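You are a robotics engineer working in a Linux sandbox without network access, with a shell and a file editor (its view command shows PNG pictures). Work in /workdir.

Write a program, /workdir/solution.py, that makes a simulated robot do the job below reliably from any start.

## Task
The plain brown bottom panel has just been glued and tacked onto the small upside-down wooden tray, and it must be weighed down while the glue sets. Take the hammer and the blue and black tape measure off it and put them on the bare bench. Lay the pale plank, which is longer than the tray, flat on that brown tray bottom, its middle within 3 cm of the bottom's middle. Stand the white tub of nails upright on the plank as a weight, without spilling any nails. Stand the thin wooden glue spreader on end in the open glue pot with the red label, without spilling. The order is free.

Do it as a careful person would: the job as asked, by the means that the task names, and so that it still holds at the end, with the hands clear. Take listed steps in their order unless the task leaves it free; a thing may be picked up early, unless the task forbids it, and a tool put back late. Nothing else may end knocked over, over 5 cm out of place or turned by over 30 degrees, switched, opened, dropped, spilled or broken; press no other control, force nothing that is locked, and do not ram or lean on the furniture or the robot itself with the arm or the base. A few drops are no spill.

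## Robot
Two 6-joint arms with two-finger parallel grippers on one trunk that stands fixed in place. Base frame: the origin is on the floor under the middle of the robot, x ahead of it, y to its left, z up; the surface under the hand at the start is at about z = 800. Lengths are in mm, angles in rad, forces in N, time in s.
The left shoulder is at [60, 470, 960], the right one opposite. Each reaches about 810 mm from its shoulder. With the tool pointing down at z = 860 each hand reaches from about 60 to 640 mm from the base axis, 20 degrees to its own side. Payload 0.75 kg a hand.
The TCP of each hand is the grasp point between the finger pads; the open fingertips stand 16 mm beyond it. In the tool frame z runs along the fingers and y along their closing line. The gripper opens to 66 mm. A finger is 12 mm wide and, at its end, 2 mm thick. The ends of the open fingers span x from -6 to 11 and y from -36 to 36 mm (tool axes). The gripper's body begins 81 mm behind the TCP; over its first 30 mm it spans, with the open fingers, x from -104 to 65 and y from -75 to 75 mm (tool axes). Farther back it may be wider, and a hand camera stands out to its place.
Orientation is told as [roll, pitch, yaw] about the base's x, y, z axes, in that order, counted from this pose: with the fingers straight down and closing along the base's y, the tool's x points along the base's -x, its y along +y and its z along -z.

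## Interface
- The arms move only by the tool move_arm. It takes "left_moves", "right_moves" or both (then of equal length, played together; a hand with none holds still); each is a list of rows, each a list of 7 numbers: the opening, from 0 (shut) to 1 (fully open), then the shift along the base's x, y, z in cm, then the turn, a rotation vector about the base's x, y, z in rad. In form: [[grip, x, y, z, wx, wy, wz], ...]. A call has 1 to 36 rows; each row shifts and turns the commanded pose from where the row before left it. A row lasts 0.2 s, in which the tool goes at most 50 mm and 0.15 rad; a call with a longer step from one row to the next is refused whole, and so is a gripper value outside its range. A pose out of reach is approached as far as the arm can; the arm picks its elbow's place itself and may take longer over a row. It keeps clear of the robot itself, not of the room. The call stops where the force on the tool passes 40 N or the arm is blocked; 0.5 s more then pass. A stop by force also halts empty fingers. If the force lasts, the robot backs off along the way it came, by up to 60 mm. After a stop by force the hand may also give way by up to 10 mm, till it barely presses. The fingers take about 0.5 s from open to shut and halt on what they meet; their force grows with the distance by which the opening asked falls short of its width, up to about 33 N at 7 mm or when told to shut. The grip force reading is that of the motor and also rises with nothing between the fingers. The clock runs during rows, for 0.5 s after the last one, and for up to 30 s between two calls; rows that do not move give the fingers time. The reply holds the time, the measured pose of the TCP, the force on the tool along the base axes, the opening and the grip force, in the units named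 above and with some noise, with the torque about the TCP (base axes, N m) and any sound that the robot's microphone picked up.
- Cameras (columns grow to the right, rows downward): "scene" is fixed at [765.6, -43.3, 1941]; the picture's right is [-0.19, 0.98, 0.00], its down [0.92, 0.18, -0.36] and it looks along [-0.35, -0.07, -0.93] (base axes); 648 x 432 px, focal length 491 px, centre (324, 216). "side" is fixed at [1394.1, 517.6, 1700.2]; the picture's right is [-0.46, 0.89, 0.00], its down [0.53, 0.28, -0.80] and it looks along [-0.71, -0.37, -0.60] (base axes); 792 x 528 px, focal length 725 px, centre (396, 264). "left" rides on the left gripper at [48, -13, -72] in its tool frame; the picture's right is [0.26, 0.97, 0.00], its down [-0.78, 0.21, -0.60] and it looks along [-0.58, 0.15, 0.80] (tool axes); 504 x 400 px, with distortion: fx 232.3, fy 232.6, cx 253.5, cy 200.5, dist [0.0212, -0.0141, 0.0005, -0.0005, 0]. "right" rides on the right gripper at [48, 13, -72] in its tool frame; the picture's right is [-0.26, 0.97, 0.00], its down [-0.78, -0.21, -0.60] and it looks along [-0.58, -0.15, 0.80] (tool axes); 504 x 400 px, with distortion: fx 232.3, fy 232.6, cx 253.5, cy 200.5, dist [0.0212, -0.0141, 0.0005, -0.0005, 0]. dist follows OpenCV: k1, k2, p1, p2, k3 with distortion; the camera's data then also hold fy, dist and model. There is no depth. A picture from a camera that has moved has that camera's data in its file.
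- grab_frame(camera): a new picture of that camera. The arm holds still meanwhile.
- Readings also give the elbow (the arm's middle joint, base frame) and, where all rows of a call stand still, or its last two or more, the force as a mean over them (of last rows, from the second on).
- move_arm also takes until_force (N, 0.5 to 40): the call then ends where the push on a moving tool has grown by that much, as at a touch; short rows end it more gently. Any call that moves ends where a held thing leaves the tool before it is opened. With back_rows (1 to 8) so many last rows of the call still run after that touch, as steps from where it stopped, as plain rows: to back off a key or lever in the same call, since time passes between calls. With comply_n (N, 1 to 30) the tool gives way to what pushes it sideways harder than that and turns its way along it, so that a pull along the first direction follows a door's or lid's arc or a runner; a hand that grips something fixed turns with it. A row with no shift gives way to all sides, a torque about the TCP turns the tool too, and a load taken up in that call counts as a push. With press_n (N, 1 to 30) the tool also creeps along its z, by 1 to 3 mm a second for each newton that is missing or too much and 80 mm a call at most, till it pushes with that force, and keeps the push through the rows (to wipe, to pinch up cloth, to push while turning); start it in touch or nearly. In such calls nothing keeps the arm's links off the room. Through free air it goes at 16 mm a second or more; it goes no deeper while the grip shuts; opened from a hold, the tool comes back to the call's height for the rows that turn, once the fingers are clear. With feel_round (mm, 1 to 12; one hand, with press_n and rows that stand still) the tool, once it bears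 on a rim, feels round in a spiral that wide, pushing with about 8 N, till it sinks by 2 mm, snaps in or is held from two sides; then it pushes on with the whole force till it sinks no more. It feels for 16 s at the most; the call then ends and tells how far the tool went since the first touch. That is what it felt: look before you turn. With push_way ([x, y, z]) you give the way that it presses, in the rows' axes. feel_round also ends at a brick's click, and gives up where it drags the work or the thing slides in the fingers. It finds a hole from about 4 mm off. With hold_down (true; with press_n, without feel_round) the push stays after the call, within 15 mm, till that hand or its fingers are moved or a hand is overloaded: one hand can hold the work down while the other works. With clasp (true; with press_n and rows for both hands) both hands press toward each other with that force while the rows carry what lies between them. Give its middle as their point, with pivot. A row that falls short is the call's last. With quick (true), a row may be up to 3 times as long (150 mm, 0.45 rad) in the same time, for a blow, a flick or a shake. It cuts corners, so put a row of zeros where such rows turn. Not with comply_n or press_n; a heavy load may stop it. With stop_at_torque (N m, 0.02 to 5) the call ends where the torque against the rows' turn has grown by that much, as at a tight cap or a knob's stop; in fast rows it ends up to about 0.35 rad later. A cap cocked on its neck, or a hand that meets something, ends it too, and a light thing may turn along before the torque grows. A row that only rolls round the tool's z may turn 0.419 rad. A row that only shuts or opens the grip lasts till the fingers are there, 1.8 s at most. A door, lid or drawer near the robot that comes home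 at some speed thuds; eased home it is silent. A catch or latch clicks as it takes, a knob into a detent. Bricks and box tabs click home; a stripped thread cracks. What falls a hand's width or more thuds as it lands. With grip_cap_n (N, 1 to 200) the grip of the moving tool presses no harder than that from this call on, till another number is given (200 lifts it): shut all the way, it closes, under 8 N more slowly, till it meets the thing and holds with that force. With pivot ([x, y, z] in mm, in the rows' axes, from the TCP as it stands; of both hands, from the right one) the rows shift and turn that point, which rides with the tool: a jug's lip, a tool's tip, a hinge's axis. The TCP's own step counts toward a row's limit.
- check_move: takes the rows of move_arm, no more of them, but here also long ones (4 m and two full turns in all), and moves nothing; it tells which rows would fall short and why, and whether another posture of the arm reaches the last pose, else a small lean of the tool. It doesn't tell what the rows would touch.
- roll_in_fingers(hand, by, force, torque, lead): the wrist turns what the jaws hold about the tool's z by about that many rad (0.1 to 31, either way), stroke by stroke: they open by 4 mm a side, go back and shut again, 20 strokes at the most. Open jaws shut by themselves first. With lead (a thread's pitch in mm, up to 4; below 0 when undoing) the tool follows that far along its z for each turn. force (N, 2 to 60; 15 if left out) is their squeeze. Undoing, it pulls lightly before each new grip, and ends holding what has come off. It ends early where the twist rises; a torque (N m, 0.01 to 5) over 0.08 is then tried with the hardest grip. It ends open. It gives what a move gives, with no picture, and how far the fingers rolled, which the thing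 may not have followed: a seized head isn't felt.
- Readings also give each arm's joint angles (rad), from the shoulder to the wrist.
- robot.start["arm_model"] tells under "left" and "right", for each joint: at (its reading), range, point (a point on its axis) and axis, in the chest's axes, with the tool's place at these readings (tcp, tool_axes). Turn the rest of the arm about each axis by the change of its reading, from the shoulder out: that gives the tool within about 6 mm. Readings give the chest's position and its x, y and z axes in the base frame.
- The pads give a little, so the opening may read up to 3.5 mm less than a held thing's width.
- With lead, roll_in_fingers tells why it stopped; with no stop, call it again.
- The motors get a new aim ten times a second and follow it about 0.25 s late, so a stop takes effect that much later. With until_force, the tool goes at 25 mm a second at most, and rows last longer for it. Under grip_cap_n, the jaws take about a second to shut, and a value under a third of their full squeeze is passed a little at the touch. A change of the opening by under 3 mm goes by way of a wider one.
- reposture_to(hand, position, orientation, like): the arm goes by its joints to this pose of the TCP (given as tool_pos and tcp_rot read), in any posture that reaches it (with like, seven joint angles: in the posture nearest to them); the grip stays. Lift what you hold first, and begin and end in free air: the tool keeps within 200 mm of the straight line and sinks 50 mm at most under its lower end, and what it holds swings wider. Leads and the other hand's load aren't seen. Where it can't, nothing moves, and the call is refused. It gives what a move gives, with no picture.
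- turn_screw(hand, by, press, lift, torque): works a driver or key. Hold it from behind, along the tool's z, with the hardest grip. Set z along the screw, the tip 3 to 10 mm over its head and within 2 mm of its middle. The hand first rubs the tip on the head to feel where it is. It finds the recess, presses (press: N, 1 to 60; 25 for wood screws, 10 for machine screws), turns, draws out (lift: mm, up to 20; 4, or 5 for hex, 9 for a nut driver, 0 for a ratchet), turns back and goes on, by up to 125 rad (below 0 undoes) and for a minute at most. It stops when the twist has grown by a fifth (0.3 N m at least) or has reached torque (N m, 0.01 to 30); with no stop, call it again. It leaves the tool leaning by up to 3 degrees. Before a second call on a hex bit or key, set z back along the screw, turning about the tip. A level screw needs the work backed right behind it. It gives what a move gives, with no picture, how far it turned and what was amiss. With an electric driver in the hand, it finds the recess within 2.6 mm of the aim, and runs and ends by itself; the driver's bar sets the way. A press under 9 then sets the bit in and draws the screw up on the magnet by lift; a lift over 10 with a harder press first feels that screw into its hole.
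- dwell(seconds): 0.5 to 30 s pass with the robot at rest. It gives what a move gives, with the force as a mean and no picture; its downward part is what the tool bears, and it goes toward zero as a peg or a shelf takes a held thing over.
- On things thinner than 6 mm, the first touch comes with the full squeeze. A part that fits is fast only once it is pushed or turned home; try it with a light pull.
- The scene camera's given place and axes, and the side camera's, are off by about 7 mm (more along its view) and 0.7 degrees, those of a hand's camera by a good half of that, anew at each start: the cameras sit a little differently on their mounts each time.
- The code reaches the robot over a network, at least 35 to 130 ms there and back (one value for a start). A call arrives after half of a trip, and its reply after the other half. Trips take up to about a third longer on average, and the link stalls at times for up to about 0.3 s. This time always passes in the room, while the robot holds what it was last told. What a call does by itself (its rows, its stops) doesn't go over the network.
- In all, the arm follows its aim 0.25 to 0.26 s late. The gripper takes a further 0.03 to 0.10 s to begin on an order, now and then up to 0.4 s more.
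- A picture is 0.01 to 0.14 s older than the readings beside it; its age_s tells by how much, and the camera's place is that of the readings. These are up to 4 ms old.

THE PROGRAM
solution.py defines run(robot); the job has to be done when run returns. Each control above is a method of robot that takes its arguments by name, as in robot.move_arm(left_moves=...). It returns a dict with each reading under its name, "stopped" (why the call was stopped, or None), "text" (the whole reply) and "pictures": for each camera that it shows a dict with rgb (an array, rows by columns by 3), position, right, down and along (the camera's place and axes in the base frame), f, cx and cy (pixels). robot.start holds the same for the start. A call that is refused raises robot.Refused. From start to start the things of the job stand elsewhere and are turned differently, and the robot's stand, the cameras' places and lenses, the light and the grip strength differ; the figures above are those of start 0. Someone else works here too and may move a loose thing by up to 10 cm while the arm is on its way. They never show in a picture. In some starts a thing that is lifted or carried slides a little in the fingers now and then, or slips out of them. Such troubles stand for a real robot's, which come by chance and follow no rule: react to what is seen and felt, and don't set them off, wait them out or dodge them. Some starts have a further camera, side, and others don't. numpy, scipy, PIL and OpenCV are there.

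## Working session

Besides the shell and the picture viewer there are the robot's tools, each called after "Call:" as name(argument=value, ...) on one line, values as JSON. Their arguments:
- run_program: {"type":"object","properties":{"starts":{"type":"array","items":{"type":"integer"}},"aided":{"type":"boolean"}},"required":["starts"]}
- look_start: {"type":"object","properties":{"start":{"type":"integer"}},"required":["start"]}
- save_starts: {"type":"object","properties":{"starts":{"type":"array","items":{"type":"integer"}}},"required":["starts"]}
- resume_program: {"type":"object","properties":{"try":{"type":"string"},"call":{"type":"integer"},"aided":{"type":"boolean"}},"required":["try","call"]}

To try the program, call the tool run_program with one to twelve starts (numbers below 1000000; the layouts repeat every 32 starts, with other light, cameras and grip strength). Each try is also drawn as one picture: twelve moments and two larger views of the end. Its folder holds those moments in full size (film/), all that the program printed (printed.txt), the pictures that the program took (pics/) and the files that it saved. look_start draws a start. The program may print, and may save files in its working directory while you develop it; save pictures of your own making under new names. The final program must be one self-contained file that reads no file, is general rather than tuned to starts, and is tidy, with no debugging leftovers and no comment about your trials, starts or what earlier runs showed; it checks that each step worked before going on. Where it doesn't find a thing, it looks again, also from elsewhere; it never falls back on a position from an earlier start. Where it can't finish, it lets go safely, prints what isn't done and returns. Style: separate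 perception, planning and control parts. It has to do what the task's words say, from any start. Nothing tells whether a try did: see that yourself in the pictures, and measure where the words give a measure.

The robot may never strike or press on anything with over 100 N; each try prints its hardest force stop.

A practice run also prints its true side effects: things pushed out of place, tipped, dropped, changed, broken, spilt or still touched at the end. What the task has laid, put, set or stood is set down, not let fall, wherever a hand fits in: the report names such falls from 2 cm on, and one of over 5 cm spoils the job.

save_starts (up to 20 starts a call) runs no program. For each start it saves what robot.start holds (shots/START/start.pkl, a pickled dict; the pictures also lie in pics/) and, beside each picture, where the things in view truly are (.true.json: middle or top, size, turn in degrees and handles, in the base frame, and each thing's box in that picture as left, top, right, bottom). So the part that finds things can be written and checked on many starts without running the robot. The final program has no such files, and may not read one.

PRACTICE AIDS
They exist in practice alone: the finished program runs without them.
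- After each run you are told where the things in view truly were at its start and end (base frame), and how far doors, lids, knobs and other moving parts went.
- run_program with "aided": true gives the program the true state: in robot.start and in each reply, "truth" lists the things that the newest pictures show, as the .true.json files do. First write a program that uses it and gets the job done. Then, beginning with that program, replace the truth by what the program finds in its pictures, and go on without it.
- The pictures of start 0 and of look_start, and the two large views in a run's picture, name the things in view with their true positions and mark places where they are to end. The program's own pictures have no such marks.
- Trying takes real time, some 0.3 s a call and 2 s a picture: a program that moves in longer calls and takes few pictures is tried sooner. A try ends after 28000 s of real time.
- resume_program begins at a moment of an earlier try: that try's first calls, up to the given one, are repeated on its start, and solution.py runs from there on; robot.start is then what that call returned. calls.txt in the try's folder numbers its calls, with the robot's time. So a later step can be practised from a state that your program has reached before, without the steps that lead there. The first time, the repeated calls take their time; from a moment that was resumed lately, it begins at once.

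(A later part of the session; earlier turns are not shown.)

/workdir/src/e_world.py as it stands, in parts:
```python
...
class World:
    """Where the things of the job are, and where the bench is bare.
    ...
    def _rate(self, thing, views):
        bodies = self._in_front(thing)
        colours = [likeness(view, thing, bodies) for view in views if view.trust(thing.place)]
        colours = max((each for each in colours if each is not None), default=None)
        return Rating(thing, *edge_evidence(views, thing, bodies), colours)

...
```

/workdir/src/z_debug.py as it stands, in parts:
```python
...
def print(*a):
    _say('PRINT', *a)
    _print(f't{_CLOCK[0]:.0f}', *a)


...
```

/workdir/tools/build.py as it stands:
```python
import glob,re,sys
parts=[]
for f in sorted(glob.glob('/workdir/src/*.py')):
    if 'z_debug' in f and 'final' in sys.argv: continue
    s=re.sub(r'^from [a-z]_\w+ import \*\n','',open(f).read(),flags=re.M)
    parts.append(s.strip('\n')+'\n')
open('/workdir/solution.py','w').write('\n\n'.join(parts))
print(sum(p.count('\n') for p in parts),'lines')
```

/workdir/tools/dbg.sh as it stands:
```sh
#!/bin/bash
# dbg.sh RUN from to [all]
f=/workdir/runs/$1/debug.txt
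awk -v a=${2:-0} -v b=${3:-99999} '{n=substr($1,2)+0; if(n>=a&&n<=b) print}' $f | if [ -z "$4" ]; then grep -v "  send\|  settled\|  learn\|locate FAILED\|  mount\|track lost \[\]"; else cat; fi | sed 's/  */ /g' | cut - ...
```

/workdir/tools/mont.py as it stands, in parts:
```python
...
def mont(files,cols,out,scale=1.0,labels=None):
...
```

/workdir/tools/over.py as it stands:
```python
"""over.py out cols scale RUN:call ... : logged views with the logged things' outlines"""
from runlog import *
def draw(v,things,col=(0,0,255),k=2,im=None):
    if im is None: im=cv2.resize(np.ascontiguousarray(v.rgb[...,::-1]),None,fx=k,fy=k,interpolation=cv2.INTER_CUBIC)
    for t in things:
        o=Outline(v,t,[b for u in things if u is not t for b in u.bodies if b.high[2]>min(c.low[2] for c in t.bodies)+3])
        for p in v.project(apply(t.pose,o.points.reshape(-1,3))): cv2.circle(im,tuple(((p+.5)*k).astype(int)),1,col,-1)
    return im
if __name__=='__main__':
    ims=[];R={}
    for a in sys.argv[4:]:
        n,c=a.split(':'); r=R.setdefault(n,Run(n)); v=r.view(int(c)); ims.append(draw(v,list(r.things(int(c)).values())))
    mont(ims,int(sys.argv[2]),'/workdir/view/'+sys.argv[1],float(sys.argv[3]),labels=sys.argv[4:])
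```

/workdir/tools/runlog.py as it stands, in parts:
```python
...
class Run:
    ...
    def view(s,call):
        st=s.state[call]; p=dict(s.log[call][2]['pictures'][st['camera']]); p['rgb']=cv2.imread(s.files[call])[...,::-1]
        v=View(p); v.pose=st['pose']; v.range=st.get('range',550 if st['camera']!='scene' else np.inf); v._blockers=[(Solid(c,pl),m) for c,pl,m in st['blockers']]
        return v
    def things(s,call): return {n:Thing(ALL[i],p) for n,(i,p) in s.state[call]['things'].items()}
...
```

View /workdir/view/a.png

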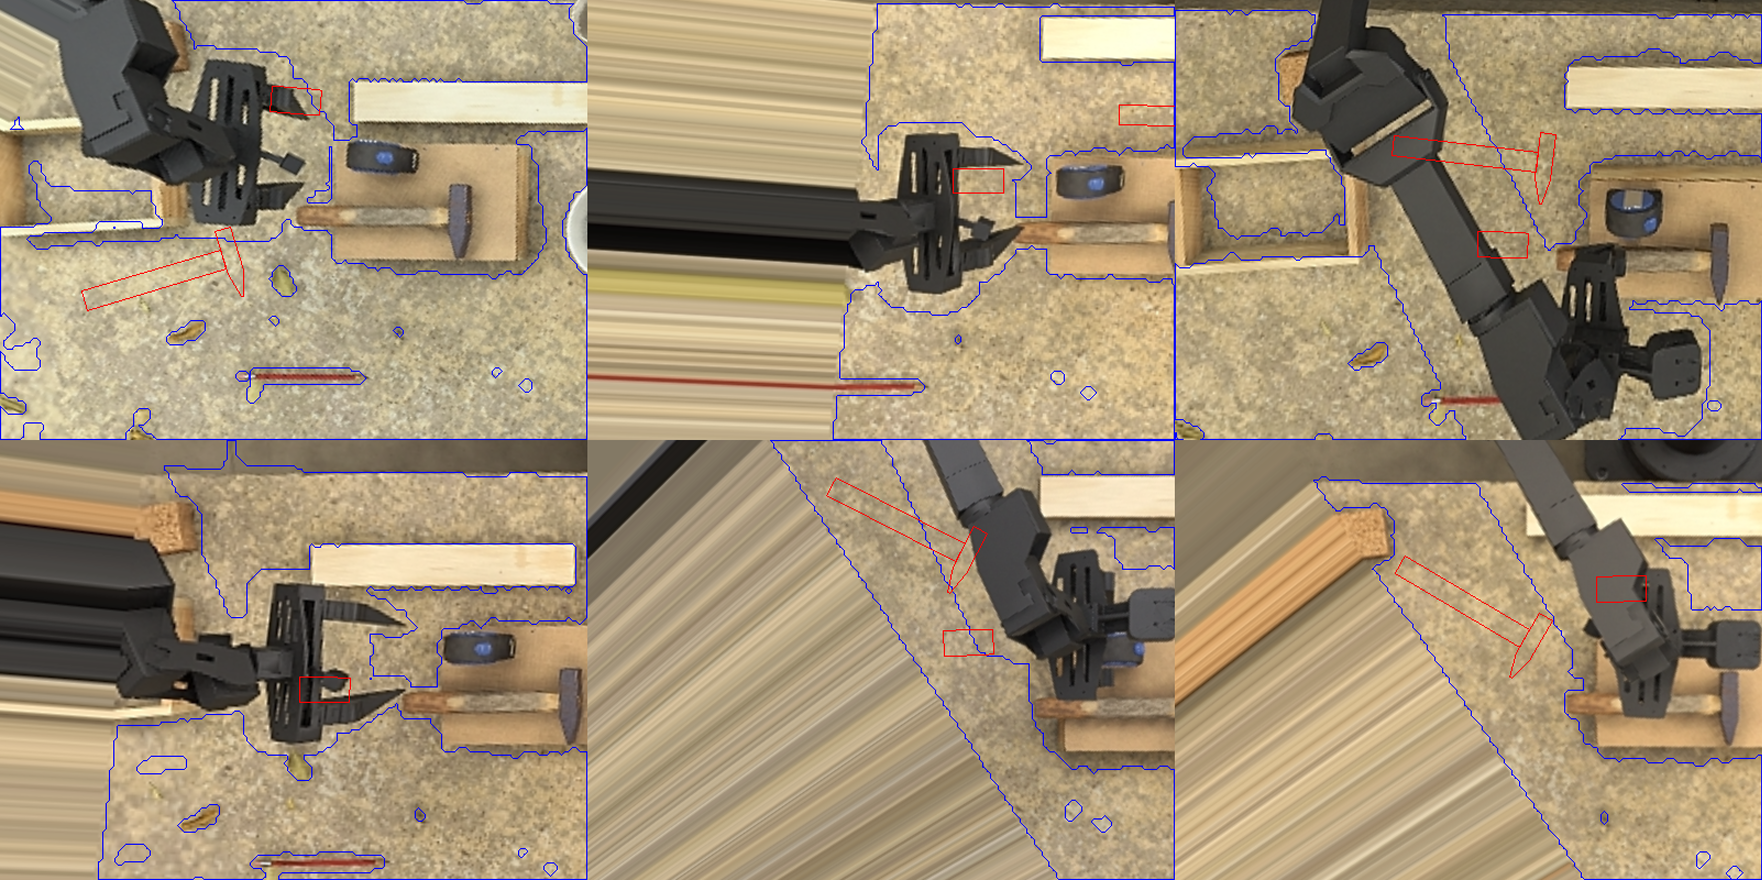

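```bash
cd /workdir && python3 tools/build.py && python3 -c "import solution"
```

```text
1933 lines
```

Call:
run_program(starts=[87,88,91,92,93,95,108,122,94,115], aided=true)

```text
start 87: the program ran to its end; ended at 514 s after 273 calls; force stops 0; side effects: none; picture: runs/020_start87/film.png
truly, at the start (base frame, mm): tape measure middle [510.0, -148.0, 885.0], turned 90.0 degrees; concrete bench top [980.0, 10.0, 800.0], turned 90.0 degrees; hammer middle [585.0, -136.0, 863.0], turned 90.0 degrees; plank middle [383.0, -229.0, 810.0], turned 90.0 degrees; tray bottom middle [560.0, -88.0, 849.0], turned 90.0 degrees; nail tub middle [592.0, 247.0, 827.0], turned -28.0 degrees; glue spreader middle [419.0, 347.0, 805.0], turned 82.0 degrees; glue pot top [334.0, 204.0, 804.0], turned 160.0 degrees; glue pot middle [334.0, 204.0, 858.0], turned 160.0 degrees; sanding block middle [360.0, -620.0, 815.0], turned 98.0 degrees; tray frame middle [530.0, -685.0, 823.0], turned 94.0 degrees; tray frame middle [560.0, -88.0, 823.0], turned 90.0 degrees; short slat middle [350.0, -1000.0, 806.0], turned 86.0 degrees; long slat middle [495.0, -960.0, 806.0], turned 88.0 degrees; short slat middle [420.0, -1005.0, 806.0], turned 93.0 degrees; long slat middle [570.0, -965.0, 806.0], turned 92.0 degrees
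truly, at the end (base frame, mm): tape measure middle [565.0, -376.0, 833.0], turned 90.0 degrees; concrete bench top [980.0, 10.0, 800.0], turned 90.0 degrees; hammer middle [487.0, -383.0, 811.0], turned 75.0 degrees; plank middle [562.0, -87.0, 862.0], turned 90.0 degrees; tray bottom middle [560.0, -88.0, 849.0], turned 90.0 degrees; nail tub middle [562.0, -86.0, 899.0], turned -94.0 degrees; glue spreader middle [310.0, 208.0, 905.0], turned 165.0 degrees; glue pot top [334.0, 204.0, 804.0], turned 160.0 degrees; sanding block middle [360.0, -620.0, 815.0], turned 98.0 degrees; timber block middle [400.0, 750.0, 822.0], turned 95.0 degrees
t514 cpu 168 calls 274

start 88: the program ran to its end; ended at 523 s after 267 calls; force stops 0; side effects: none; picture: runs/020_start88/film.png
truly, at the start (base frame, mm): tape measure middle [412.0, -53.0, 885.0], turned 88.0 degrees; concrete bench top [930.0, 60.0, 800.0], turned 90.0 degrees; hammer middle [498.0, -38.0, 863.0], turned 90.0 degrees; plank middle [270.0, 50.0, 810.0], turned 90.0 degrees; tray bottom middle [473.0, 10.0, 849.0], turned 90.0 degrees; nail tub middle [515.0, 303.0, 827.0], turned 83.0 degrees; glue spreader middle [278.0, 494.0, 805.0], turned 96.0 degrees; glue pot top [371.0, 226.0, 804.0], turned -138.0 degrees; glue pot middle [371.0, 226.0, 858.0], turned -138.0 degrees; tray frame middle [473.0, 10.0, 823.0], turned 90.0 degrees; glue pot lid middle [650.0, 450.0, 805.0], turned 90.0 degrees
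truly, at the end (base frame, mm): tape measure middle [434.0, -255.0, 833.0], turned 89.0 degrees; concrete bench top [930.0, 60.0, 800.0], turned 90.0 degrees; hammer middle [363.0, -282.0, 811.0], turned 97.0 degrees; plank middle [473.0, 8.0, 862.0], turned 83.0 degrees; tray bottom middle [473.0, 10.0, 849.0], turned 90.0 degrees; nail tub middle [471.0, 6.0, 899.0], turned 58.0 degrees; glue spreader middle [354.0, 231.0, 897.0], turned 162.0 degrees; glue pot top [371.0, 226.0, 804.0], turned -138.0 degrees; timber block middle [350.0, 800.0, 822.0], turned 95.0 degrees; short slat middle [300.0, -950.0, 806.0], turned 86.0 degrees; sanding block middle [310.0, -570.0, 815.0], turned 98.0 degrees; short slat middle [370.0, -955.0, 806.0], turned 93.0 degrees
t277 Setback: the plank slipped out of the fingers
t522 cpu 164 calls 268

start 91: the program ran to its end; ended at 443 s after 232 calls; force stops 0; side effects: none; picture: runs/020_start91/film.png
truly, at the start (base frame, mm): tape measure middle [460.0, -148.0, 885.0], turned 90.0 degrees; concrete bench top [930.0, 110.0, 800.0], turned 90.0 degrees; hammer middle [535.0, -136.0, 863.0], turned 90.0 degrees; plank middle [279.0, -66.0, 810.0], turned 90.0 degrees; tray bottom middle [510.0, -88.0, 849.0], turned 90.0 degrees; nail tub middle [519.0, 228.0, 827.0], turned 84.0 degrees; glue spreader middle [336.0, 322.0, 805.0], turned -142.0 degrees; glue pot top [386.0, 192.0, 804.0], turned 0.0 degrees; glue pot middle [386.0, 192.0, 858.0], turned 0.0 degrees; tray frame middle [510.0, -88.0, 823.0], turned 90.0 degrees; dry leaf middle [618.0, -330.0, 805.0], turned 26.0 degrees; sanding block middle [310.0, -520.0, 815.0], turned 98.0 degrees; dry leaf middle [671.0, -341.0, 802.0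], turned 25.0 degrees
truly, at the end (base frame, mm): tape measure middle [390.0, -388.0, 833.0], turned 90.0 degrees; hammer middle [588.0, -408.0, 811.0], turned 106.0 degrees; plank middle [513.0, -91.0, 862.0], turned 90.0 degrees; tray bottom middle [510.0, -88.0, 849.0], turned 90.0 degrees; nail tub middle [512.0, -89.0, 899.0], turned 111.0 degrees; glue spreader middle [373.0, 177.0, 906.0], turned -135.0 degrees; glue pot top [386.0, 192.0, 804.0], turned 0.0 degrees; timber block middle [350.0, 850.0, 822.0], turned 95.0 degrees; short slat middle [300.0, -900.0, 806.0], turned 86.0 degrees; short slat middle [370.0, -905.0, 806.0], turned 93.0 degrees
t443 cpu 132 calls 233

start 92: the program ran to its end; ended at 571 s after 300 calls; force stops 3, the hardest at 40 N; side effects: none; picture: runs/020_start92/film.png
truly, at the start (base frame, mm): tape measure middle [510.0, -193.0, 885.0], turned 90.0 degrees; concrete bench top [980.0, 60.0, 800.0], turned 90.0 degrees; hammer middle [585.0, -181.0, 863.0], turned 90.0 degrees; plank middle [365.0, -271.0, 810.0], turned 90.0 degrees; tray bottom middle [560.0, -133.0, 849.0], turned 90.0 degrees; nail tub middle [590.0, 152.0, 827.0], turned 129.0 degrees; glue spreader middle [365.0, 373.0, 805.0], turned -150.0 degrees; glue pot top [362.0, 91.0, 804.0], turned -72.0 degrees; glue pot middle [362.0, 91.0, 858.0], turned -72.0 degrees; tray frame middle [560.0, -133.0, 823.0], turned 90.0 degrees; twig middle [722.0, 168.0, 801.0], turned 29.0 degrees
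truly, at the end (base frame, mm): tape measure middle [477.0, -428.0, 833.0], turned 91.0 degrees; concrete bench top [980.0, 60.0, 800.0], turned 90.0 degrees; hammer middle [612.0, -398.0, 811.0], turned 49.0 degrees; plank middle [563.0, -131.0, 862.0], turned 89.0 degrees; tray bottom middle [560.0, -133.0, 849.0], turned 90.0 degrees; nail tub middle [565.0, -134.0, 899.0], turned 69.0 degrees; glue spreader middle [370.0, 77.0, 898.0], turned -66.0 degrees; timber block middle [400.0, 800.0, 822.0], turned 95.0 degrees; short slat middle [350.0, -950.0, 806.0], turned 86.0 degrees; sanding block middle [360.0, -570.0, 815.0], turned 98.0 degrees
t164 Setback: not where it was: hammer
t175 Setback: the right arm stopped in row 6 (right hand): the force on the tool passed its limit at 40 N (the readings are from after the stop); the commanded pose is now the measured one
t183 Setback: the right arm stopped in row 7 (right hand): the force on the tool passed its limit at 40 N (the readings are from after the stop); the commanded pose is now the measured one
t260 Setback: the right arm stopped in row 5 (right hand): the force on the tool passed its limit at 40 N (the readings are from after the stop); the commanded pose is now the measured one
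t570 cpu 163 calls 301

start 93: the program ran to its end; ended at 495 s after 275 calls; force stops 0; side effects: none; picture: runs/020_start93/film.png
truly, at the start (base frame, mm): tape measure middle [452.0, -87.0, 885.0], turned 99.0 degrees; concrete bench top [930.0, 60.0, 800.0], turned 90.0 degrees; hammer middle [536.0, -79.0, 863.0], turned 90.0 degrees; plank middle [332.0, 60.0, 810.0], turned 90.0 degrees; tray bottom middle [510.0, -31.0, 849.0], turned 90.0 degrees; nail tub middle [512.0, 190.0, 827.0], turned -93.0 degrees; glue spreader middle [398.0, 519.0, 805.0], turned -38.0 degrees; glue pot top [387.0, 330.0, 804.0], turned -118.0 degrees; glue pot middle [387.0, 330.0, 858.0], turned -118.0 degrees; tray frame middle [510.0, -31.0, 823.0], turned 90.0 degrees; twig middle [672.0, 270.0, 801.0], turned 29.0 degrees; glue pot lid middle [650.0, 450.0, 805.0], turned 90.0 degrees
truly, at the end (base frame, mm): tape measure middle [433.0, -265.0, 833.0], turned 99.0 degrees; concrete bench top [930.0, 60.0, 800.0], turned 90.0 degrees; hammer middle [353.0, -288.0, 811.0], turned 96.0 degrees; plank middle [510.0, -29.0, 862.0], turned 90.0 degrees; tray bottom middle [510.0, -31.0, 849.0], turned 90.0 degrees; nail tub middle [510.0, -31.0, 899.0], turned -67.0 degrees; glue spreader middle [403.0, 317.0, 905.0], turned -36.0 degrees; glue pot top [387.0, 330.0, 804.0], turned -118.0 degrees; timber block middle [350.0, 800.0, 822.0], turned 95.0 degrees; short slat middle [300.0, -950.0, 806.0], turned 86.0 degrees; sanding block middle [310.0, -570.0, 815.0], turned 98.0 degrees
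t494 cpu 144 calls 276

start 95: the program ran to its end; ended at 620 s after 252 calls; force stops 0; side effects: none; picture: runs/020_start95/film.png
truly, at the start (base frame, mm): tape measure middle [391.0, 0.0, 885.0], turned 90.0 degrees; concrete bench top [930.0, 110.0, 800.0], turned 90.0 degrees; hammer middle [466.0, 12.0, 863.0], turned 90.0 degrees; plank middle [310.0, -15.0, 810.0], turned 90.0 degrees; tray bottom middle [441.0, 60.0, 849.0], turned 90.0 degrees; nail tub middle [425.0, 288.0, 827.0], turned -12.0 degrees; glue spreader middle [433.0, 452.0, 805.0], turned -142.0 degrees; glue pot top [276.0, 359.0, 804.0], turned -124.0 degrees; glue pot middle [276.0, 359.0, 858.0], turned -124.0 degrees; tray frame middle [441.0, 60.0, 823.0], turned 90.0 degrees; glue pot lid middle [650.0, 500.0, 805.0], turned 90.0 degrees
truly, at the end (base frame, mm): tape measure middle [401.0, -238.0, 833.0], turned 91.0 degrees; hammer middle [605.0, 167.0, 811.0], turned 110.0 degrees; plank middle [310.0, -15.0, 810.0], turned 90.0 degrees; tray bottom middle [441.0, 60.0, 849.0], turned 90.0 degrees; nail tub middle [425.0, 288.0, 827.0], turned -12.0 degrees; glue spreader middle [281.0, 376.0, 897.0], turned 79.0 degrees; glue pot top [276.0, 359.0, 804.0], turned -124.0 degrees; short slat middle [300.0, -900.0, 806.0], turned 86.0 degrees; timber block middle [350.0, 850.0, 822.0], turned 95.0 degrees; short slat middle [370.0, -905.0, 806.0], turned 93.0 degrees
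truly, parts that move: pincers handle turns from 0 (shut) to 32 (open) degrees: 25 at the start, 25 to 25 on the way, 25 at the end
t204 Setback: the hammer slipped out of the fingers
t279 Setback: not where it was: hammer
t397 Setback: not where it was: glue spreader
t421 Setback: not where it was: glue spreader
t447 Setback: not where it was: glue spreader
t471 Setback: not where it was: glue spreader
t495 Setback: not where it was: glue spreader
t521 Setback: not where it was: glue spreader
t544 Setback: not where it was: glue spreader
t619 Not done, or not seen to be done: the plank onto the middle of the tray
t619 Not done, or not seen to be done: the nail tub onto the plank
t619 cpu 220 calls 253

start 108: the program ran to its end; ended at 494 s after 264 calls; force stops 0; side effects: none; picture: runs/020_start108/film.png
truly, at the start (base frame, mm): tape measure middle [460.0, -144.0, 885.0], turned 90.0 degrees; concrete bench top [930.0, 60.0, 800.0], turned 90.0 degrees; hammer middle [535.0, -132.0, 863.0], turned 90.0 degrees; plank middle [321.0, -157.0, 810.0], turned 90.0 degrees; tray bottom middle [510.0, -84.0, 849.0], turned 90.0 degrees; nail tub middle [520.0, 237.0, 827.0], turned 178.0 degrees; glue spreader middle [315.0, 382.0, 805.0], turned -53.0 degrees; glue pot top [353.0, 132.0, 804.0], turned 132.0 degrees; glue pot middle [353.0, 132.0, 858.0], turned 132.0 degrees; tray frame middle [510.0, -84.0, 823.0], turned 90.0 degrees
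truly, at the end (base frame, mm): tape measure middle [538.0, -358.0, 833.0], turned 90.0 degrees; concrete bench top [930.0, 60.0, 800.0], turned 90.0 degrees; hammer middle [427.0, -385.0, 811.0], turned 85.0 degrees; plank middle [514.0, -82.0, 862.0], turned 90.0 degrees; tray bottom middle [510.0, -84.0, 849.0], turned 90.0 degrees; nail tub middle [517.0, -86.0, 899.0], turned 118.0 degrees; glue spreader middle [362.0, 118.0, 898.0], turned -59.0 degrees; glue pot top [353.0, 132.0, 804.0], turned 132.0 degrees; sanding block middle [310.0, -570.0, 815.0], turned 98.0 degrees; short slat middle [300.0, -950.0, 806.0], turned 86.0 degrees; short slat middle [370.0, -955.0, 806.0], turned 93.0 degrees
t494 cpu 172 calls 265

start 122: the program ran to its end; ended at 449 s after 244 calls; force stops 3, the hardest at 40 N; side effects: none; picture: runs/020_start122/film.png
truly, at the start (base frame, mm): tape measure middle [510.0, -107.0, 885.0], turned 90.0 degrees; concrete bench top [980.0, 60.0, 800.0], turned 90.0 degrees; hammer middle [585.0, -95.0, 863.0], turned 90.0 degrees; plank middle [405.0, -178.0, 810.0], turned 90.0 degrees; tray bottom middle [560.0, -47.0, 849.0], turned 90.0 degrees; nail tub middle [605.0, 185.0, 827.0], turned -105.0 degrees; glue spreader middle [412.0, 475.0, 805.0], turned -137.0 degrees; glue pot top [405.0, 328.0, 804.0], turned -18.0 degrees; glue pot middle [405.0, 328.0, 858.0], turned -18.0 degrees; tray frame middle [530.0, -635.0, 823.0], turned 94.0 degrees; long slat middle [495.0, -910.0, 806.0], turned 88.0 degrees; short slat middle [420.0, -955.0, 806.0], turned 93.0 degrees; sanding block middle [360.0, -570.0, 815.0], turned 98.0 degrees; short slat middle [350.0, -950.0, 806.0], turned 86.0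 degrees; long slat middle [570.0, -915.0, 806.0], turned 92.0 degrees; dry leaf middle [710.0, -860.0, 802.0], turned 21.0 degrees
truly, at the end (base frame, mm): tape measure middle [571.0, -349.0, 833.0], turned 75.0 degrees; concrete bench top [980.0, 60.0, 800.0], turned 90.0 degrees; hammer middle [429.0, 146.0, 811.0], turned 95.0 degrees; plank middle [550.0, -45.0, 862.0], turned 104.0 degrees; tray bottom middle [560.0, -47.0, 849.0], turned 90.0 degrees; nail tub middle [560.0, -52.0, 899.0], turned -129.0 degrees; glue spreader middle [411.0, 313.0, 898.0], turned -64.0 degrees; glue pot top [405.0, 328.0, 804.0], turned -17.0 degrees; timber block middle [400.0, 800.0, 822.0], turned 95.0 degrees; sanding block middle [360.0, -570.0, 815.0], turned 98.0 degrees; short slat middle [350.0, -950.0, 806.0], turned 86.0 degrees
t187 Setback: the left arm stopped in row 5 (left hand): the force on the tool passed its limit at 40 N (the readings are from after the stop); the commanded pose is now the measured one
t192 Setback: the left arm stopped in row 3 (left hand): the force on the tool passed its limit at 40 N (the readings are from after the stop); the commanded pose is now the measured one
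t198 Setback: the left arm stopped in row 3 (left hand): the force on the tool passed its limit at 40 N (the readings are from after the stop); the commanded pose is now the measured one
t449 cpu 156 calls 245

start 94: the program ran to its end; ended at 568 s after 299 calls; force stops 0; side effects: none; picture: runs/020_start94/film.png
truly, at the start (base frame, mm): tape measure middle [456.0, -153.0, 885.0], turned 83.0 degrees; concrete bench top [930.0, 110.0, 800.0], turned 90.0 degrees; hammer middle [536.0, -153.0, 863.0], turned 90.0 degrees; plank middle [381.0, -149.0, 810.0], turned 90.0 degrees; tray bottom middle [510.0, -105.0, 849.0], turned 90.0 degrees; nail tub middle [535.0, 104.0, 827.0], turned 97.0 degrees; glue spreader middle [361.0, 408.0, 805.0], turned 14.0 degrees; glue pot top [453.0, 268.0, 804.0], turned 68.0 degrees; glue pot middle [453.0, 268.0, 858.0], turned 68.0 degrees; tray frame middle [510.0, -105.0, 823.0], turned 90.0 degrees; twig middle [672.0, 196.0, 801.0], turned 29.0 degrees
truly, at the end (base frame, mm): tape measure middle [293.0, -266.0, 833.0], turned 83.0 degrees; concrete bench top [930.0, 110.0, 800.0], turned 90.0 degrees; hammer middle [597.0, -427.0, 811.0], turned 120.0 degrees; plank middle [508.0, -104.0, 862.0], turned 90.0 degrees; tray bottom middle [510.0, -105.0, 849.0], turned 90.0 degrees; nail tub middle [505.0, -105.0, 899.0], turned 83.0 degrees; glue spreader middle [439.0, 257.0, 897.0], turned -128.0 degrees; glue pot top [453.0, 268.0, 804.0], turned 68.0 degrees; short slat middle [300.0, -900.0, 806.0], turned 86.0 degrees; timber block middle [350.0, 850.0, 822.0], turned 95.0 degrees; short slat middle [370.0, -905.0, 806.0], turned 93.0 degrees; sanding block middle [310.0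, -520.0, 815.0], turned 98.0 degrees
t568 cpu 178 calls 300

start 115: the program ran to its end; ended at 587 s after 304 calls; force stops 0; side effects: none; picture: runs/020_start115/film.png
truly, at the start (base frame, mm): tape measure middle [456.0, -259.0, 885.0], turned 86.0 degrees; concrete bench top [930.0, 10.0, 800.0], turned 90.0 degrees; hammer middle [535.0, -261.0, 863.0], turned 90.0 degrees; plank middle [376.0, -154.0, 810.0], turned 90.0 degrees; tray bottom middle [510.0, -213.0, 849.0], turned 90.0 degrees; nail tub middle [544.0, 43.0, 827.0], turned 71.0 degrees; glue spreader middle [496.0, 282.0, 805.0], turned 92.0 degrees; glue pot top [285.0, 26.0, 804.0], turned -124.0 degrees; glue pot middle [285.0, 26.0, 858.0], turned -124.0 degrees; tray frame middle [510.0, -213.0, 823.0], turned 90.0 degrees; dry leaf middle [618.0, -430.0, 805.0], turned 26.0 degrees; sanding block middle [310.0, -620.0, 815.0], turned 98.0 degrees
truly, at the end (base frame, mm): tape measure middle [286.0, -243.0, 833.0], turned 86.0 degrees; concrete bench top [930.0, 10.0, 800.0], turned 90.0 degrees; hammer middle [463.0, -463.0, 811.0], turned 150.0 degrees; plank middle [510.0, -215.0, 862.0], turned 90.0 degrees; tray bottom middle [510.0, -213.0, 849.0], turned 90.0 degrees; nail tub middle [513.0, -208.0, 899.0], turned 30.0 degrees; glue spreader middle [273.0, 39.0, 897.0], turned 140.0 degrees; glue pot top [285.0, 26.0, 804.0], turned -124.0 degrees; timber block middle [350.0, 750.0, 822.0], turned 95.0 degrees; sanding block middle [310.0, -620.0, 815.0], turned 98.0 degrees; hand brush middle [430.0, 1020.0, 839.0], turned 176.0 degrees
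t245 Setback: the plank slipped out of the fingers
t474 Setback: the glue spreader has swung in the fingers
t587 cpu 169 calls 305
```

```bash
cd /workdir && W=230 tools/dbg.sh 020_start95 0 400 | sed 's/array//g'; grep "track lost" runs/020_start95/debug.txt | sed 's/  */ /g' | cut -c1-260 | sed -n '8,26p'
```

```text
[8 t28] find ['tray [443. 76. 826.] 91', 'plank [311. 2. 810.] 90', 'nail tub [425. 303. 827.] 0', 'tape meas [393. 16. 886.] 88', 'hammer [469. 28. 864.] -89', 'glue pot [275. 373. 858.] 0', 'glue spre [431. 473. 804.] 37']
[18 t62] find ['tray [441. 75. 826.] 91', 'plank [311. 2. 810.] 90', 'nail tub [424. 305. 827.] 0', 'tape meas [394. 21. 886.] 87', 'hammer [469. 28. 864.] -89', 'glue pot [275. 373. 858.] 0', 'glue spre [428. 470. 804.] 37']
[18 t62] PLAN tape measure aside_goal ('right', 2.7, 'tips', ([ 0., 0., 27.]), 'z', ([ 3.4, -0. , -9.4]), 'direct', True)
[37 t125] TAKEN tape measure open 31.4 grip 26.5
[43 t135] HELD tape meas [ 398. -222. 855.] 92 tilt 0.3 TRUE [395.0, -240.0, 856.0] yaw 91.0 tilt 1 z [822.0, 890.0] open 31.4
[53 t143] LOWERED [ 4.1 1.7 -0.1 0.7 -0.4 -0.5] tape meas [ 404. -218. 834.] 92
[59 t155] PLAN hammer aside_goal ('left', 2.1, 'tips', ([26. , 0. , 3.4]), 'z', ([ 1.7, 0. , -9.8]), 'direct', True)
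[77 t198] TAKEN hammer open 24.8 grip 26.9
[80 t204] STOPPED stopped in row 11 (left hand): the held thing left the tool; the commanded pose is now the measured one | time_s: 204.2 left_tool_pos: [516.3, 153.8, 897.2] left_tcp_rot: [0.005, -0.175, -1.264] left_contact_forc
[80 t204] PRINT Setback: the hammer slipped out of the fingers
[87 t221] track lost ['hammer'] ['tray [442. 76. 826.] 90', 'plank [311. 2. 810.] 90', 'nail tub [425. 303. 827.] 0', 'tape meas [ 404. -219. 834.] 91', 'hammer [469. 27. 862.] -89', 'glue pot [275. 373. 858.] 0', 'glue spre [432.
[87 t221] find ['hammer [485. 56. 864.] -84']
[97 t254] find ['hammer [485. 57. 864.] -84']
[97 t254] PLAN hammer aside_goal ('left', 2.0, 'tips', ([26. , 0. , 3.4]), 'z', ([ 1.7, 0. , -9.8]), 'direct', True)
[101 t279] PRINT Setback: not where it was: hammer
[109 t305] PLAN hammer aside_goal ('left', 1.8, 'tips', ([26. , 0. , 3.4]), 'z', ([ 1.7, 0. , -9.8]), 'direct', True)
[128 t351] TAKEN hammer open 24.7 grip 27.0
[133 t361] HELD hammer [608. 185. 838.] -69 tilt 0.1 TRUE [605.0, 168.0, 841.0] yaw 110.0 tilt 1 z [829.0, 853.0] open 24.7
[144 t370] LOWERED [ 1. 0.3 -3.5 -0.3 -0.5 -0.2] hammer [608. 186. 809.] -69
[150 t383] PLAN nail tub aside_goal ('left', 2.4, 'tips', ([ 0. , 61.6, 27. ]), 'z', ([ 0. , -2.2, -9.8]), 'direct', True)
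[154 t397] PRINT Setback: not where it was: glue spreader
[159 t409] PLAN nail tub aside_goal ('left', 2.4, 'tips', ([ 0. , 61.6, 27. ]), 'z', ([ 0. , -2.2, -9.8]), 'direct', True)
[163 t421] PRINT Setback: not where it was: glue spreader
[168 t434] PLAN nail tub aside_goal ('left', 2.4, 'tips', ([ 0. , 61.6, 27. ]), 'z', ([ 0. , -2.2, -9.8]), 'direct', True)
[172 t447] PRINT Setback: not where it was: glue spreader
[177 t459] PLAN nail tub aside_goal ('left', 2.4, 'tips', ([ 0. , 61.6, 27. ]), 'z', ([ 0. , -2.2, -9.8]), 'direct', True)
[181 t471] PRINT Setback: not where it was: glue spreader
[186 t483] PLAN nail tub aside_goal ('left', 2.3, 'tips', ([ 0. , 61.6, 27. ]), 'z', ([ 0. , -2.2, -9.8]), 'direct', True)
[190 t495] PRINT Setback: not where it was: glue spreader
[195 t508] PLAN nail tub aside_goal ('left', 2.4, 'tips', ([ 0. , 61.6, 27. ]), 'z', ([ 0. , -2.2, -9.8]), 'direct', True)
[199 t521] PRINT Setback: not where it was: glue spreader
[204 t532] PLAN nail tub aside_goal ('left', 2.4, 'tips', ([ 0. , 61.6, 27. ]), 'z', ([ 0. , -2.2, -9.8]), 'direct', True)
[208 t544] PRINT Setback: not where it was: glue spreader
[212 t555] PLAN glue spreader pot_goal ('left', 1.7, 'tips', ([-42. , 0. , 3.4]), 'z', ([ 1.7, 0. , -9.8]), 'direct', True)
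[230 t584] HELD glue spre [426. 471. 803.] 38 tilt 0.4 TRUE [431.0, 456.0, 805.0] yaw -144.0 tilt 0 z [800.0, 810.0] open 13.6
[230 t584] TAKEN glue spreader open 13.6 grip 26.9
[238 t600] HELD glue spre [ 275. 373. 1054.] -84 tilt 90.3 TRUE [277.0, 356.0, 1050.0] yaw 98.0 tilt 91 z [946.0, 1154.0] open 13.5
[239 t600] swung False
[246 t610] LOWERED [ 2.2 -0.6 2.7 -0.9 0.4 0.7] glue spre [277. 371. 911.] -112
[252 t619] change 0.95
[252 t619] change 0.07
[252 t619] PRINT Not done, or not seen to be done: the plank onto the middle of the tray
[252 t619] PRINT Not done, or not seen to be done: the nail tub onto the plank
[252 t619] PRINT cpu 220 calls 253
[63 t176] track lost [] ['tray [442. 76. 826.] 90', 'plank [311. 2. 810.] 90', 'nail tub [425. 303. 827.] 0', 'tape meas [ 404. -219. 834.] 91', 'hammer [469. 27. 864.] -89', 'glue pot [275. 373. 858.] 0', 'glue spre [431. 473. 804.] 37']
[67 t184] track lost [] ['tray [442. 76. 826.] 90', 'plank [311. 2. 810.] 90', 'nail tub [425. 303. 827.] 0', 'tape meas [ 404. -219. 834.] 91', 'hammer [470. 28. 864.] -89', 'glue pot [275. 373. 858.] 0', 'glue spre [431. 473. 804.] 37']
[71 t192] track lost [] ['tray [442. 76. 826.] 90', 'plank [311. 2. 810.] 90', 'nail tub [425. 303. 827.] 0', 'tape meas [ 404. -219. 834.] 91', 'hammer [470. 28. 864.] -89', 'glue pot [275. 373. 858.] 0', 'glue spre [431. 473. 804.] 37']
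[76 t196] track lost [] ['tray [442. 76. 826.] 90', 'plank [311. 2. 810.] 90', 'nail tub [425. 303. 827.] 0', 'tape meas [ 404. -219. 834.] 91', 'hammer [470. 28. 864.] -89', 'glue pot [275. 373. 858.] 0', 'glue spre [431. 473. 804.] 37']
[87 t221] track lost ['hammer'] ['tray [442. 76. 826.] 90', 'plank [311. 2. 810.] 90', 'nail tub [425. 303. 827.] 0', 'tape meas [ 404. -219. 834.] 91', 'hammer [469. 27. 862.] -89', 'glue pot [275. 373. 858.] 0', 'glue spre [432. 473. 804.] 37']
[101 t279] track lost [] ['tray [442. 76. 826.] 90', 'plank [311. 2. 810.] 90', 'nail tub [425. 303. 827.] 0', 'tape meas [ 404. -219. 834.] 91', 'hammer [500. 56. 864.] -84', 'glue pot [275. 373. 858.] 0', 'glue spre [432. 473. 804.] 37']
[109 t305] track lost [] ['tray [442. 76. 826.] 90', 'plank [311. 2. 810.] 90', 'nail tub [425. 304. 827.] 0', 'tape meas [ 404. -219. 834.] 90', 'hammer [501. 58. 864.] -84', 'glue pot [275. 373. 858.] 0', 'glue spre [432. 473. 804.] 37']
[113 t326] track lost [] ['tray [442. 76. 826.] 90', 'plank [311. 2. 810.] 90', 'nail tub [425. 304. 827.] 0', 'tape meas [ 404. -219. 834.] 90', 'hammer [500. 57. 864.] -84', 'glue pot [275. 373. 858.] 0', 'glue spre [432. 473. 804.] 37']
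[116 t335] track lost [] ['tray [442. 76. 826.] 90', 'plank [311. 2. 810.] 90', 'nail tub [425. 304. 827.] 0', 'tape meas [ 404. -219. 834.] 90', 'hammer [500. 57. 864.] -84', 'glue pot [275. 373. 858.] 0', 'glue spre [432. 473. 804.] 37']
[121 t344] track lost [] ['tray [442. 76. 826.] 90', 'plank [311. 2. 810.] 90', 'nail tub [425. 304. 827.] 0', 'tape meas [ 404. -219. 834.] 90', 'hammer [500. 57. 864.] -84', 'glue pot [275. 373. 858.] 0', 'glue spre [432. 473. 804.] 37']
[127 t349] track lost [] ['tray [442. 76. 826.] 90', 'plank [311. 2. 810.] 90', 'nail tub [425. 304. 827.] 0', 'tape meas [ 404. -219. 834.] 90', 'hammer [500. 57. 864.] -84', 'glue pot [275. 373. 858.] 0', 'glue spre [432. 473. 804.] 37']
[134 t361] track lost [] ['tray [442. 76. 826.] 90', 'plank [311. 2. 810.] 90', 'nail tub [425. 304. 827.] 0', 'tape meas [ 404. -219. 834.] 90', 'hammer [608. 185. 838.] -69', 'glue pot [275. 373. 858.] 0', 'glue spre [432. 473. 804.] 37']
[150 t383] track lost [] ['tray [442. 76. 826.] 90', 'plank [311. 2. 810.] 90', 'nail tub [425. 303. 827.] 0', 'tape meas [ 404. -219. 834.] 90', 'hammer [607. 185. 812.] -70', 'glue pot [275. 373. 858.] 0', 'glue spre [432. 473. 804.] 37']
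[154 t397] track lost [] ['tray [442. 76. 826.] 90', 'plank [311. 2. 810.] 90', 'nail tub [425. 304. 827.] 0', 'tape meas [ 404. -219. 834.] 90', 'hammer [607. 185. 812.] -70', 'glue pot [275. 373. 858.] 0', 'glue spre [409. 456. 804.] 38']
[159 t409] track lost [] ['tray [442. 76. 826.] 90', 'plank [311. 2. 810.] 90', 'nail tub [425. 304. 827.] 0', 'tape meas [ 404. -219. 834.] 91', 'hammer [607. 185. 812.] -70', 'glue pot [275. 373. 858.] 0', 'glue spre [432. 473. 804.] 37']
[163 t421] track lost [] ['tray [442. 76. 826.] 90', 'plank [311. 2. 810.] 90', 'nail tub [425. 304. 827.] 0', 'tape meas [ 404. -219. 834.] 91', 'hammer [607. 185. 812.] -70', 'glue pot [275. 373. 858.] 0', 'glue spre [408. 456. 804.] 38']
[168 t434] track lost [] ['tray [442. 76. 826.] 90', 'plank [311. 2. 810.] 90', 'nail tub [425. 304. 827.] 0', 'tape meas [ 404. -219. 834.] 91', 'hammer [607. 185. 812.] -70', 'glue pot [275. 373. 858.] 0', 'glue spre [432. 473. 804.] 37']
[172 t447] track lost [] ['tray [442. 76. 826.] 90', 'plank [311. 2. 810.] 90', 'nail tub [425. 304. 827.] 0', 'tape meas [ 404. -219. 834.] 91', 'hammer [607. 185. 812.] -70', 'glue pot [275. 373. 858.] 0', 'glue spre [418. 463. 804.] 38']
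[177 t459] track lost [] ['tray [442. 76. 826.] 90', 'plank [311. 2. 810.] 90', 'nail tub [425. 304. 827.] 0', 'tape meas [ 404. -219. 833.] 91', 'hammer [607. 185. 812.] -70', 'glue pot [275. 373. 858.] 0', 'glue spre [427. 469. 804.] 37']
```

View /workdir/runs/020_start95/film.png

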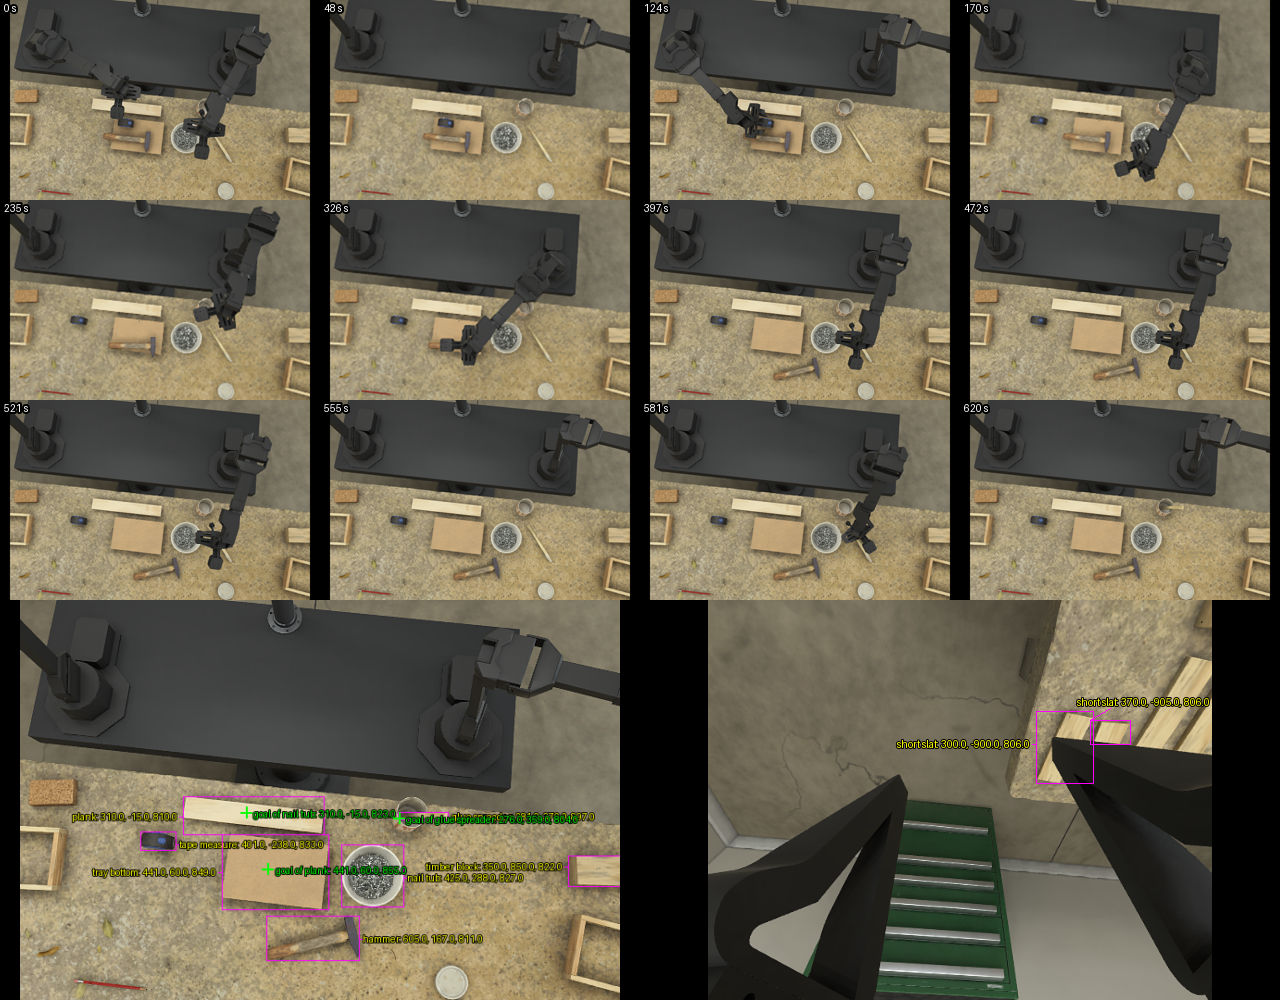

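```bash
cd /workdir/tools && export OMP_NUM_THREADS=1 && python3 - <<'E'
from runlog import *
from over import draw
r=Run('020_start95')
print([ (s['call'],s['camera']) for s in r.states if 148<s['call']<162])
v1,v2=r.view(153),r.view(154)
T0=r.things(150); T1=r.things(159)
w=World(); w.things=dict(T0)
for nm,t in (('before',T0['glue spreader']),('after',T1['glue spreader'])):
    for vs in ([v1],[v2],[v1,v2]):
        k=w._rate(t,vs); print(nm,len(vs),t.place,round(k.edges,2),round(k.weight,2),k.colours)
ims=[draw(v,[T1['glue spreader']],(255,0,0),im=draw(v,list(T0.values()))) for v in (v1,v2)]
mont(ims,2,'/workdir/view/a.png',0.8)
E
W=200 ./dbg.sh 020_start92 58 82 all | grep -v "learn\|STOPPED" | sed "s/'tray.*'hammer/'hammer/; s/'glue pot.*//"; W=200 ./dbg.sh 020_start115 225 310 | sed 's/array//g'
```

```text
[(150, 'scene'), (153, 'left'), (154, 'scene'), (159, 'scene')]
before 1 [432.1 473.1 800. ] 0.44 0.77 None
before 1 [432.1 473.1 800. ] 0.0 0 None
before 2 [432.1 473.1 800. ] 0.44 0.77 None
after 1 [408.9 456.3 800. ] 0.53 0.74 0.8567412
after 1 [408.9 456.3 800. ] 0.0 0 None
after 2 [408.9 456.3 800. ] 0.53 0.74 0.8567412
[58 t144] send r 5 [-7.5 3.5 -7.4 -3.6 2.1 0.2] -> [ 128.8 -771.8 1125.3] F [ 4. -14.3 11.1] open 57.6
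[58 t144] settled 6 5.7
[59 t144] track lost [] ['hammer [ 556. -186. 864.] -91', 
[59 t144] PLAN hammer aside_goal ('right', 10.1, 'tips', array([26. , 0. , 7.2]), 'z', array([-4.4, 1.8, -8.8]), 'direct', True)
[61 t164] send r 70 [ 426. 624.4 -122.2 30.2 -9.6 -27. ] -> [ 550.8 -144.4 1004.4] F [-29.9 -15.8 -9.5] open 65.7
[61 t164] settled 6 4.3
[63 t164] track lost [] ['hammer [ 571. -186. 864.] -90', 
[63 t164] PRINT Setback: not where it was: hammer
[64 t171] send r 2 [0. 0. 0. 0. 0. 0.] -> [ 551.4 -143.1 1004. ] F [-16.5 -9.6 -5.5] open 65.7
[65 t173] send r 8 [ 0.5 -0. 36. 0. 0. -0.4] -> [ 551.8 -141.7 1040.4] F [-19.3 -10.7 -7.2] open 65.7
[66 t175] PRINT Setback: the right arm stopped in row 6 (right hand): the force on the tool passed its limit at 40 N (the readings are from after the stop); the commanded pose is now the measured one
[67 t176] send r 2 [0. 0. 0. 0. 0. 0.] -> [ 551.8 -141.2 996.8] F [-13.6 -7.6 -5.5] open 65.7
[68 t178] send r 8 [ 0.6 0.1 36.1 0.1 0. -0.5] -> [ 551.4 -141. 1032.4] F [-5.1 -2.1 -0.1] open 65.7
[69 t180] send r 6 [ 0.1 -0.3 -23.8 -0.8 0.9 0.3] -> [ 551.6 -142. 990.9] F [ 9.1 4.1 -0.1] open 65.7
[70 t181] send r 5 [ 0.2 0.8 17.9 1.1 -1.9 0.2] -> [ 553.3 -141.3 1001.1] F [ 4.8 1.3 -4.9] open 65.7
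[70 t181] settled 6 7.8
[71 t183] PRINT Setback: the right arm stopped in row 7 (right hand): the force on the tool passed its limit at 40 N (the readings are from after the stop); the commanded pose is now the measured one
[72 t184] send r 2 [0. 0. 0. 0. 0. 0.] -> [ 563.1 -168.7 1012.1] F [-23. -11.6 -9.4] open 65.7
[73 t186] send r 7 [ 0.5 0.1 29.9 0.1 0. -0.4] -> [ 562. -169. 1035.8] F [-9.4 -4.8 -1.8] open 65.7
[74 t187] send r 5 [ 0.9 0.3 -17.9 -0.3 0.3 0.4] -> [ 564.6 -167.7 998.2] F [28.2 13.1 5.6] open 65.7
[75 t189] send r 5 [-1.5 -1. 20. 0.7 -1.6 0.2] -> [ 563.3 -168. 1015.9] F [32.2 15.5 7.7] open 65.7
[75 t189] settled 6 2.3
[78 t207] send r 83 [-436.4 -600.2 105.3 -23.5 7.3 28.1] -> [ 130.5 -777.3 1144.7] F [ 5. -15.4 9.2] open 65.7
[79 t209] send r 5 [ -1. 7. -25.1 -4.1 1.2 -0.9] -> [ 126.8 -766.8 1119.6] F [ 5. -15.7 9.9] open 65.7
[79 t209] settled 6 4.6
[80 t209] track lost [] ['hammer [ 571. -186. 864.] -90', 
[80 t209] PLAN hammer aside_goal ('right', 9.4, 'tips', array([26. , 0. , 4.8]), 'z', array([-4.6, 0.9, -8.8]), 'direct', True)
[82 t233] send r 70 [ 431.2 618.9 -163.5 28.9 -1.9 -27.2] -> [ 554.3 -145.2 955.3] F [-31.8 -15.5 -8.4] open 65.7
[82 t233] settled 6 3.9
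[226 t456] HELD glue spre [501. 288. 804.] -88 tilt 0.5 TRUE [496.0, 282.0, 805.0] yaw 91.0 tilt 0 z [800.0, 810.0] open 13.3
[226 t456] TAKEN glue spreader open 13.3 grip 32.5
[234 t474] HELD glue spre [ 287. 28. 1054.] -115 tilt 90.1 TRUE [283.0, 28.0, 1050.0] yaw 141.0 tilt 94 z [947.0, 1154.0] open 13.3
[235 t474] swung True
[235 t474] PRINT Setback: the glue spreader has swung in the fingers
[242 t490] HELD glue spre [356. 230. 829.] -110 tilt 0.4 TRUE [350.0, 226.0, 826.0] yaw 70.0 tilt 4 z [813.0, 838.0] open 13.3
[251 t498] LOWERED [-0.1 -0.5 0.2 -0.5 -0.3 -0.1] glue spre [355. 229. 805.] -110
[257 t510] PLAN glue spreader pot_goal ('left', 0.6, 'tips', ([-42., 0., 5.]), 'z', ([ 5. , 0. , -8.7]), 'direct', True)
[275 t537] HELD glue spre [355. 230. 804.] -110 tilt 0.1 TRUE [349.0, 226.0, 805.0] yaw 70.0 tilt 0 z [800.0, 810.0] open 13.4
[275 t537] TAKEN glue spreader open 13.4 grip 32.3
[282 t553] HELD glue spre [ 288. 25. 1051.] 42 tilt 90.1 TRUE [282.0, 26.0, 1047.0] yaw 158.0 tilt 90 z [944.0, 1151.0] open 13.4
[283 t553] swung False
[294 t568] LOWERED [ 0.8 -1.7 0.6 -0.4 -0.7 -0.6] glue spre [291. 25. 909.] -27
[304 t587] change 0.95
[304 t587] change 0.12
[304 t587] PRINT cpu 169 calls 305
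```

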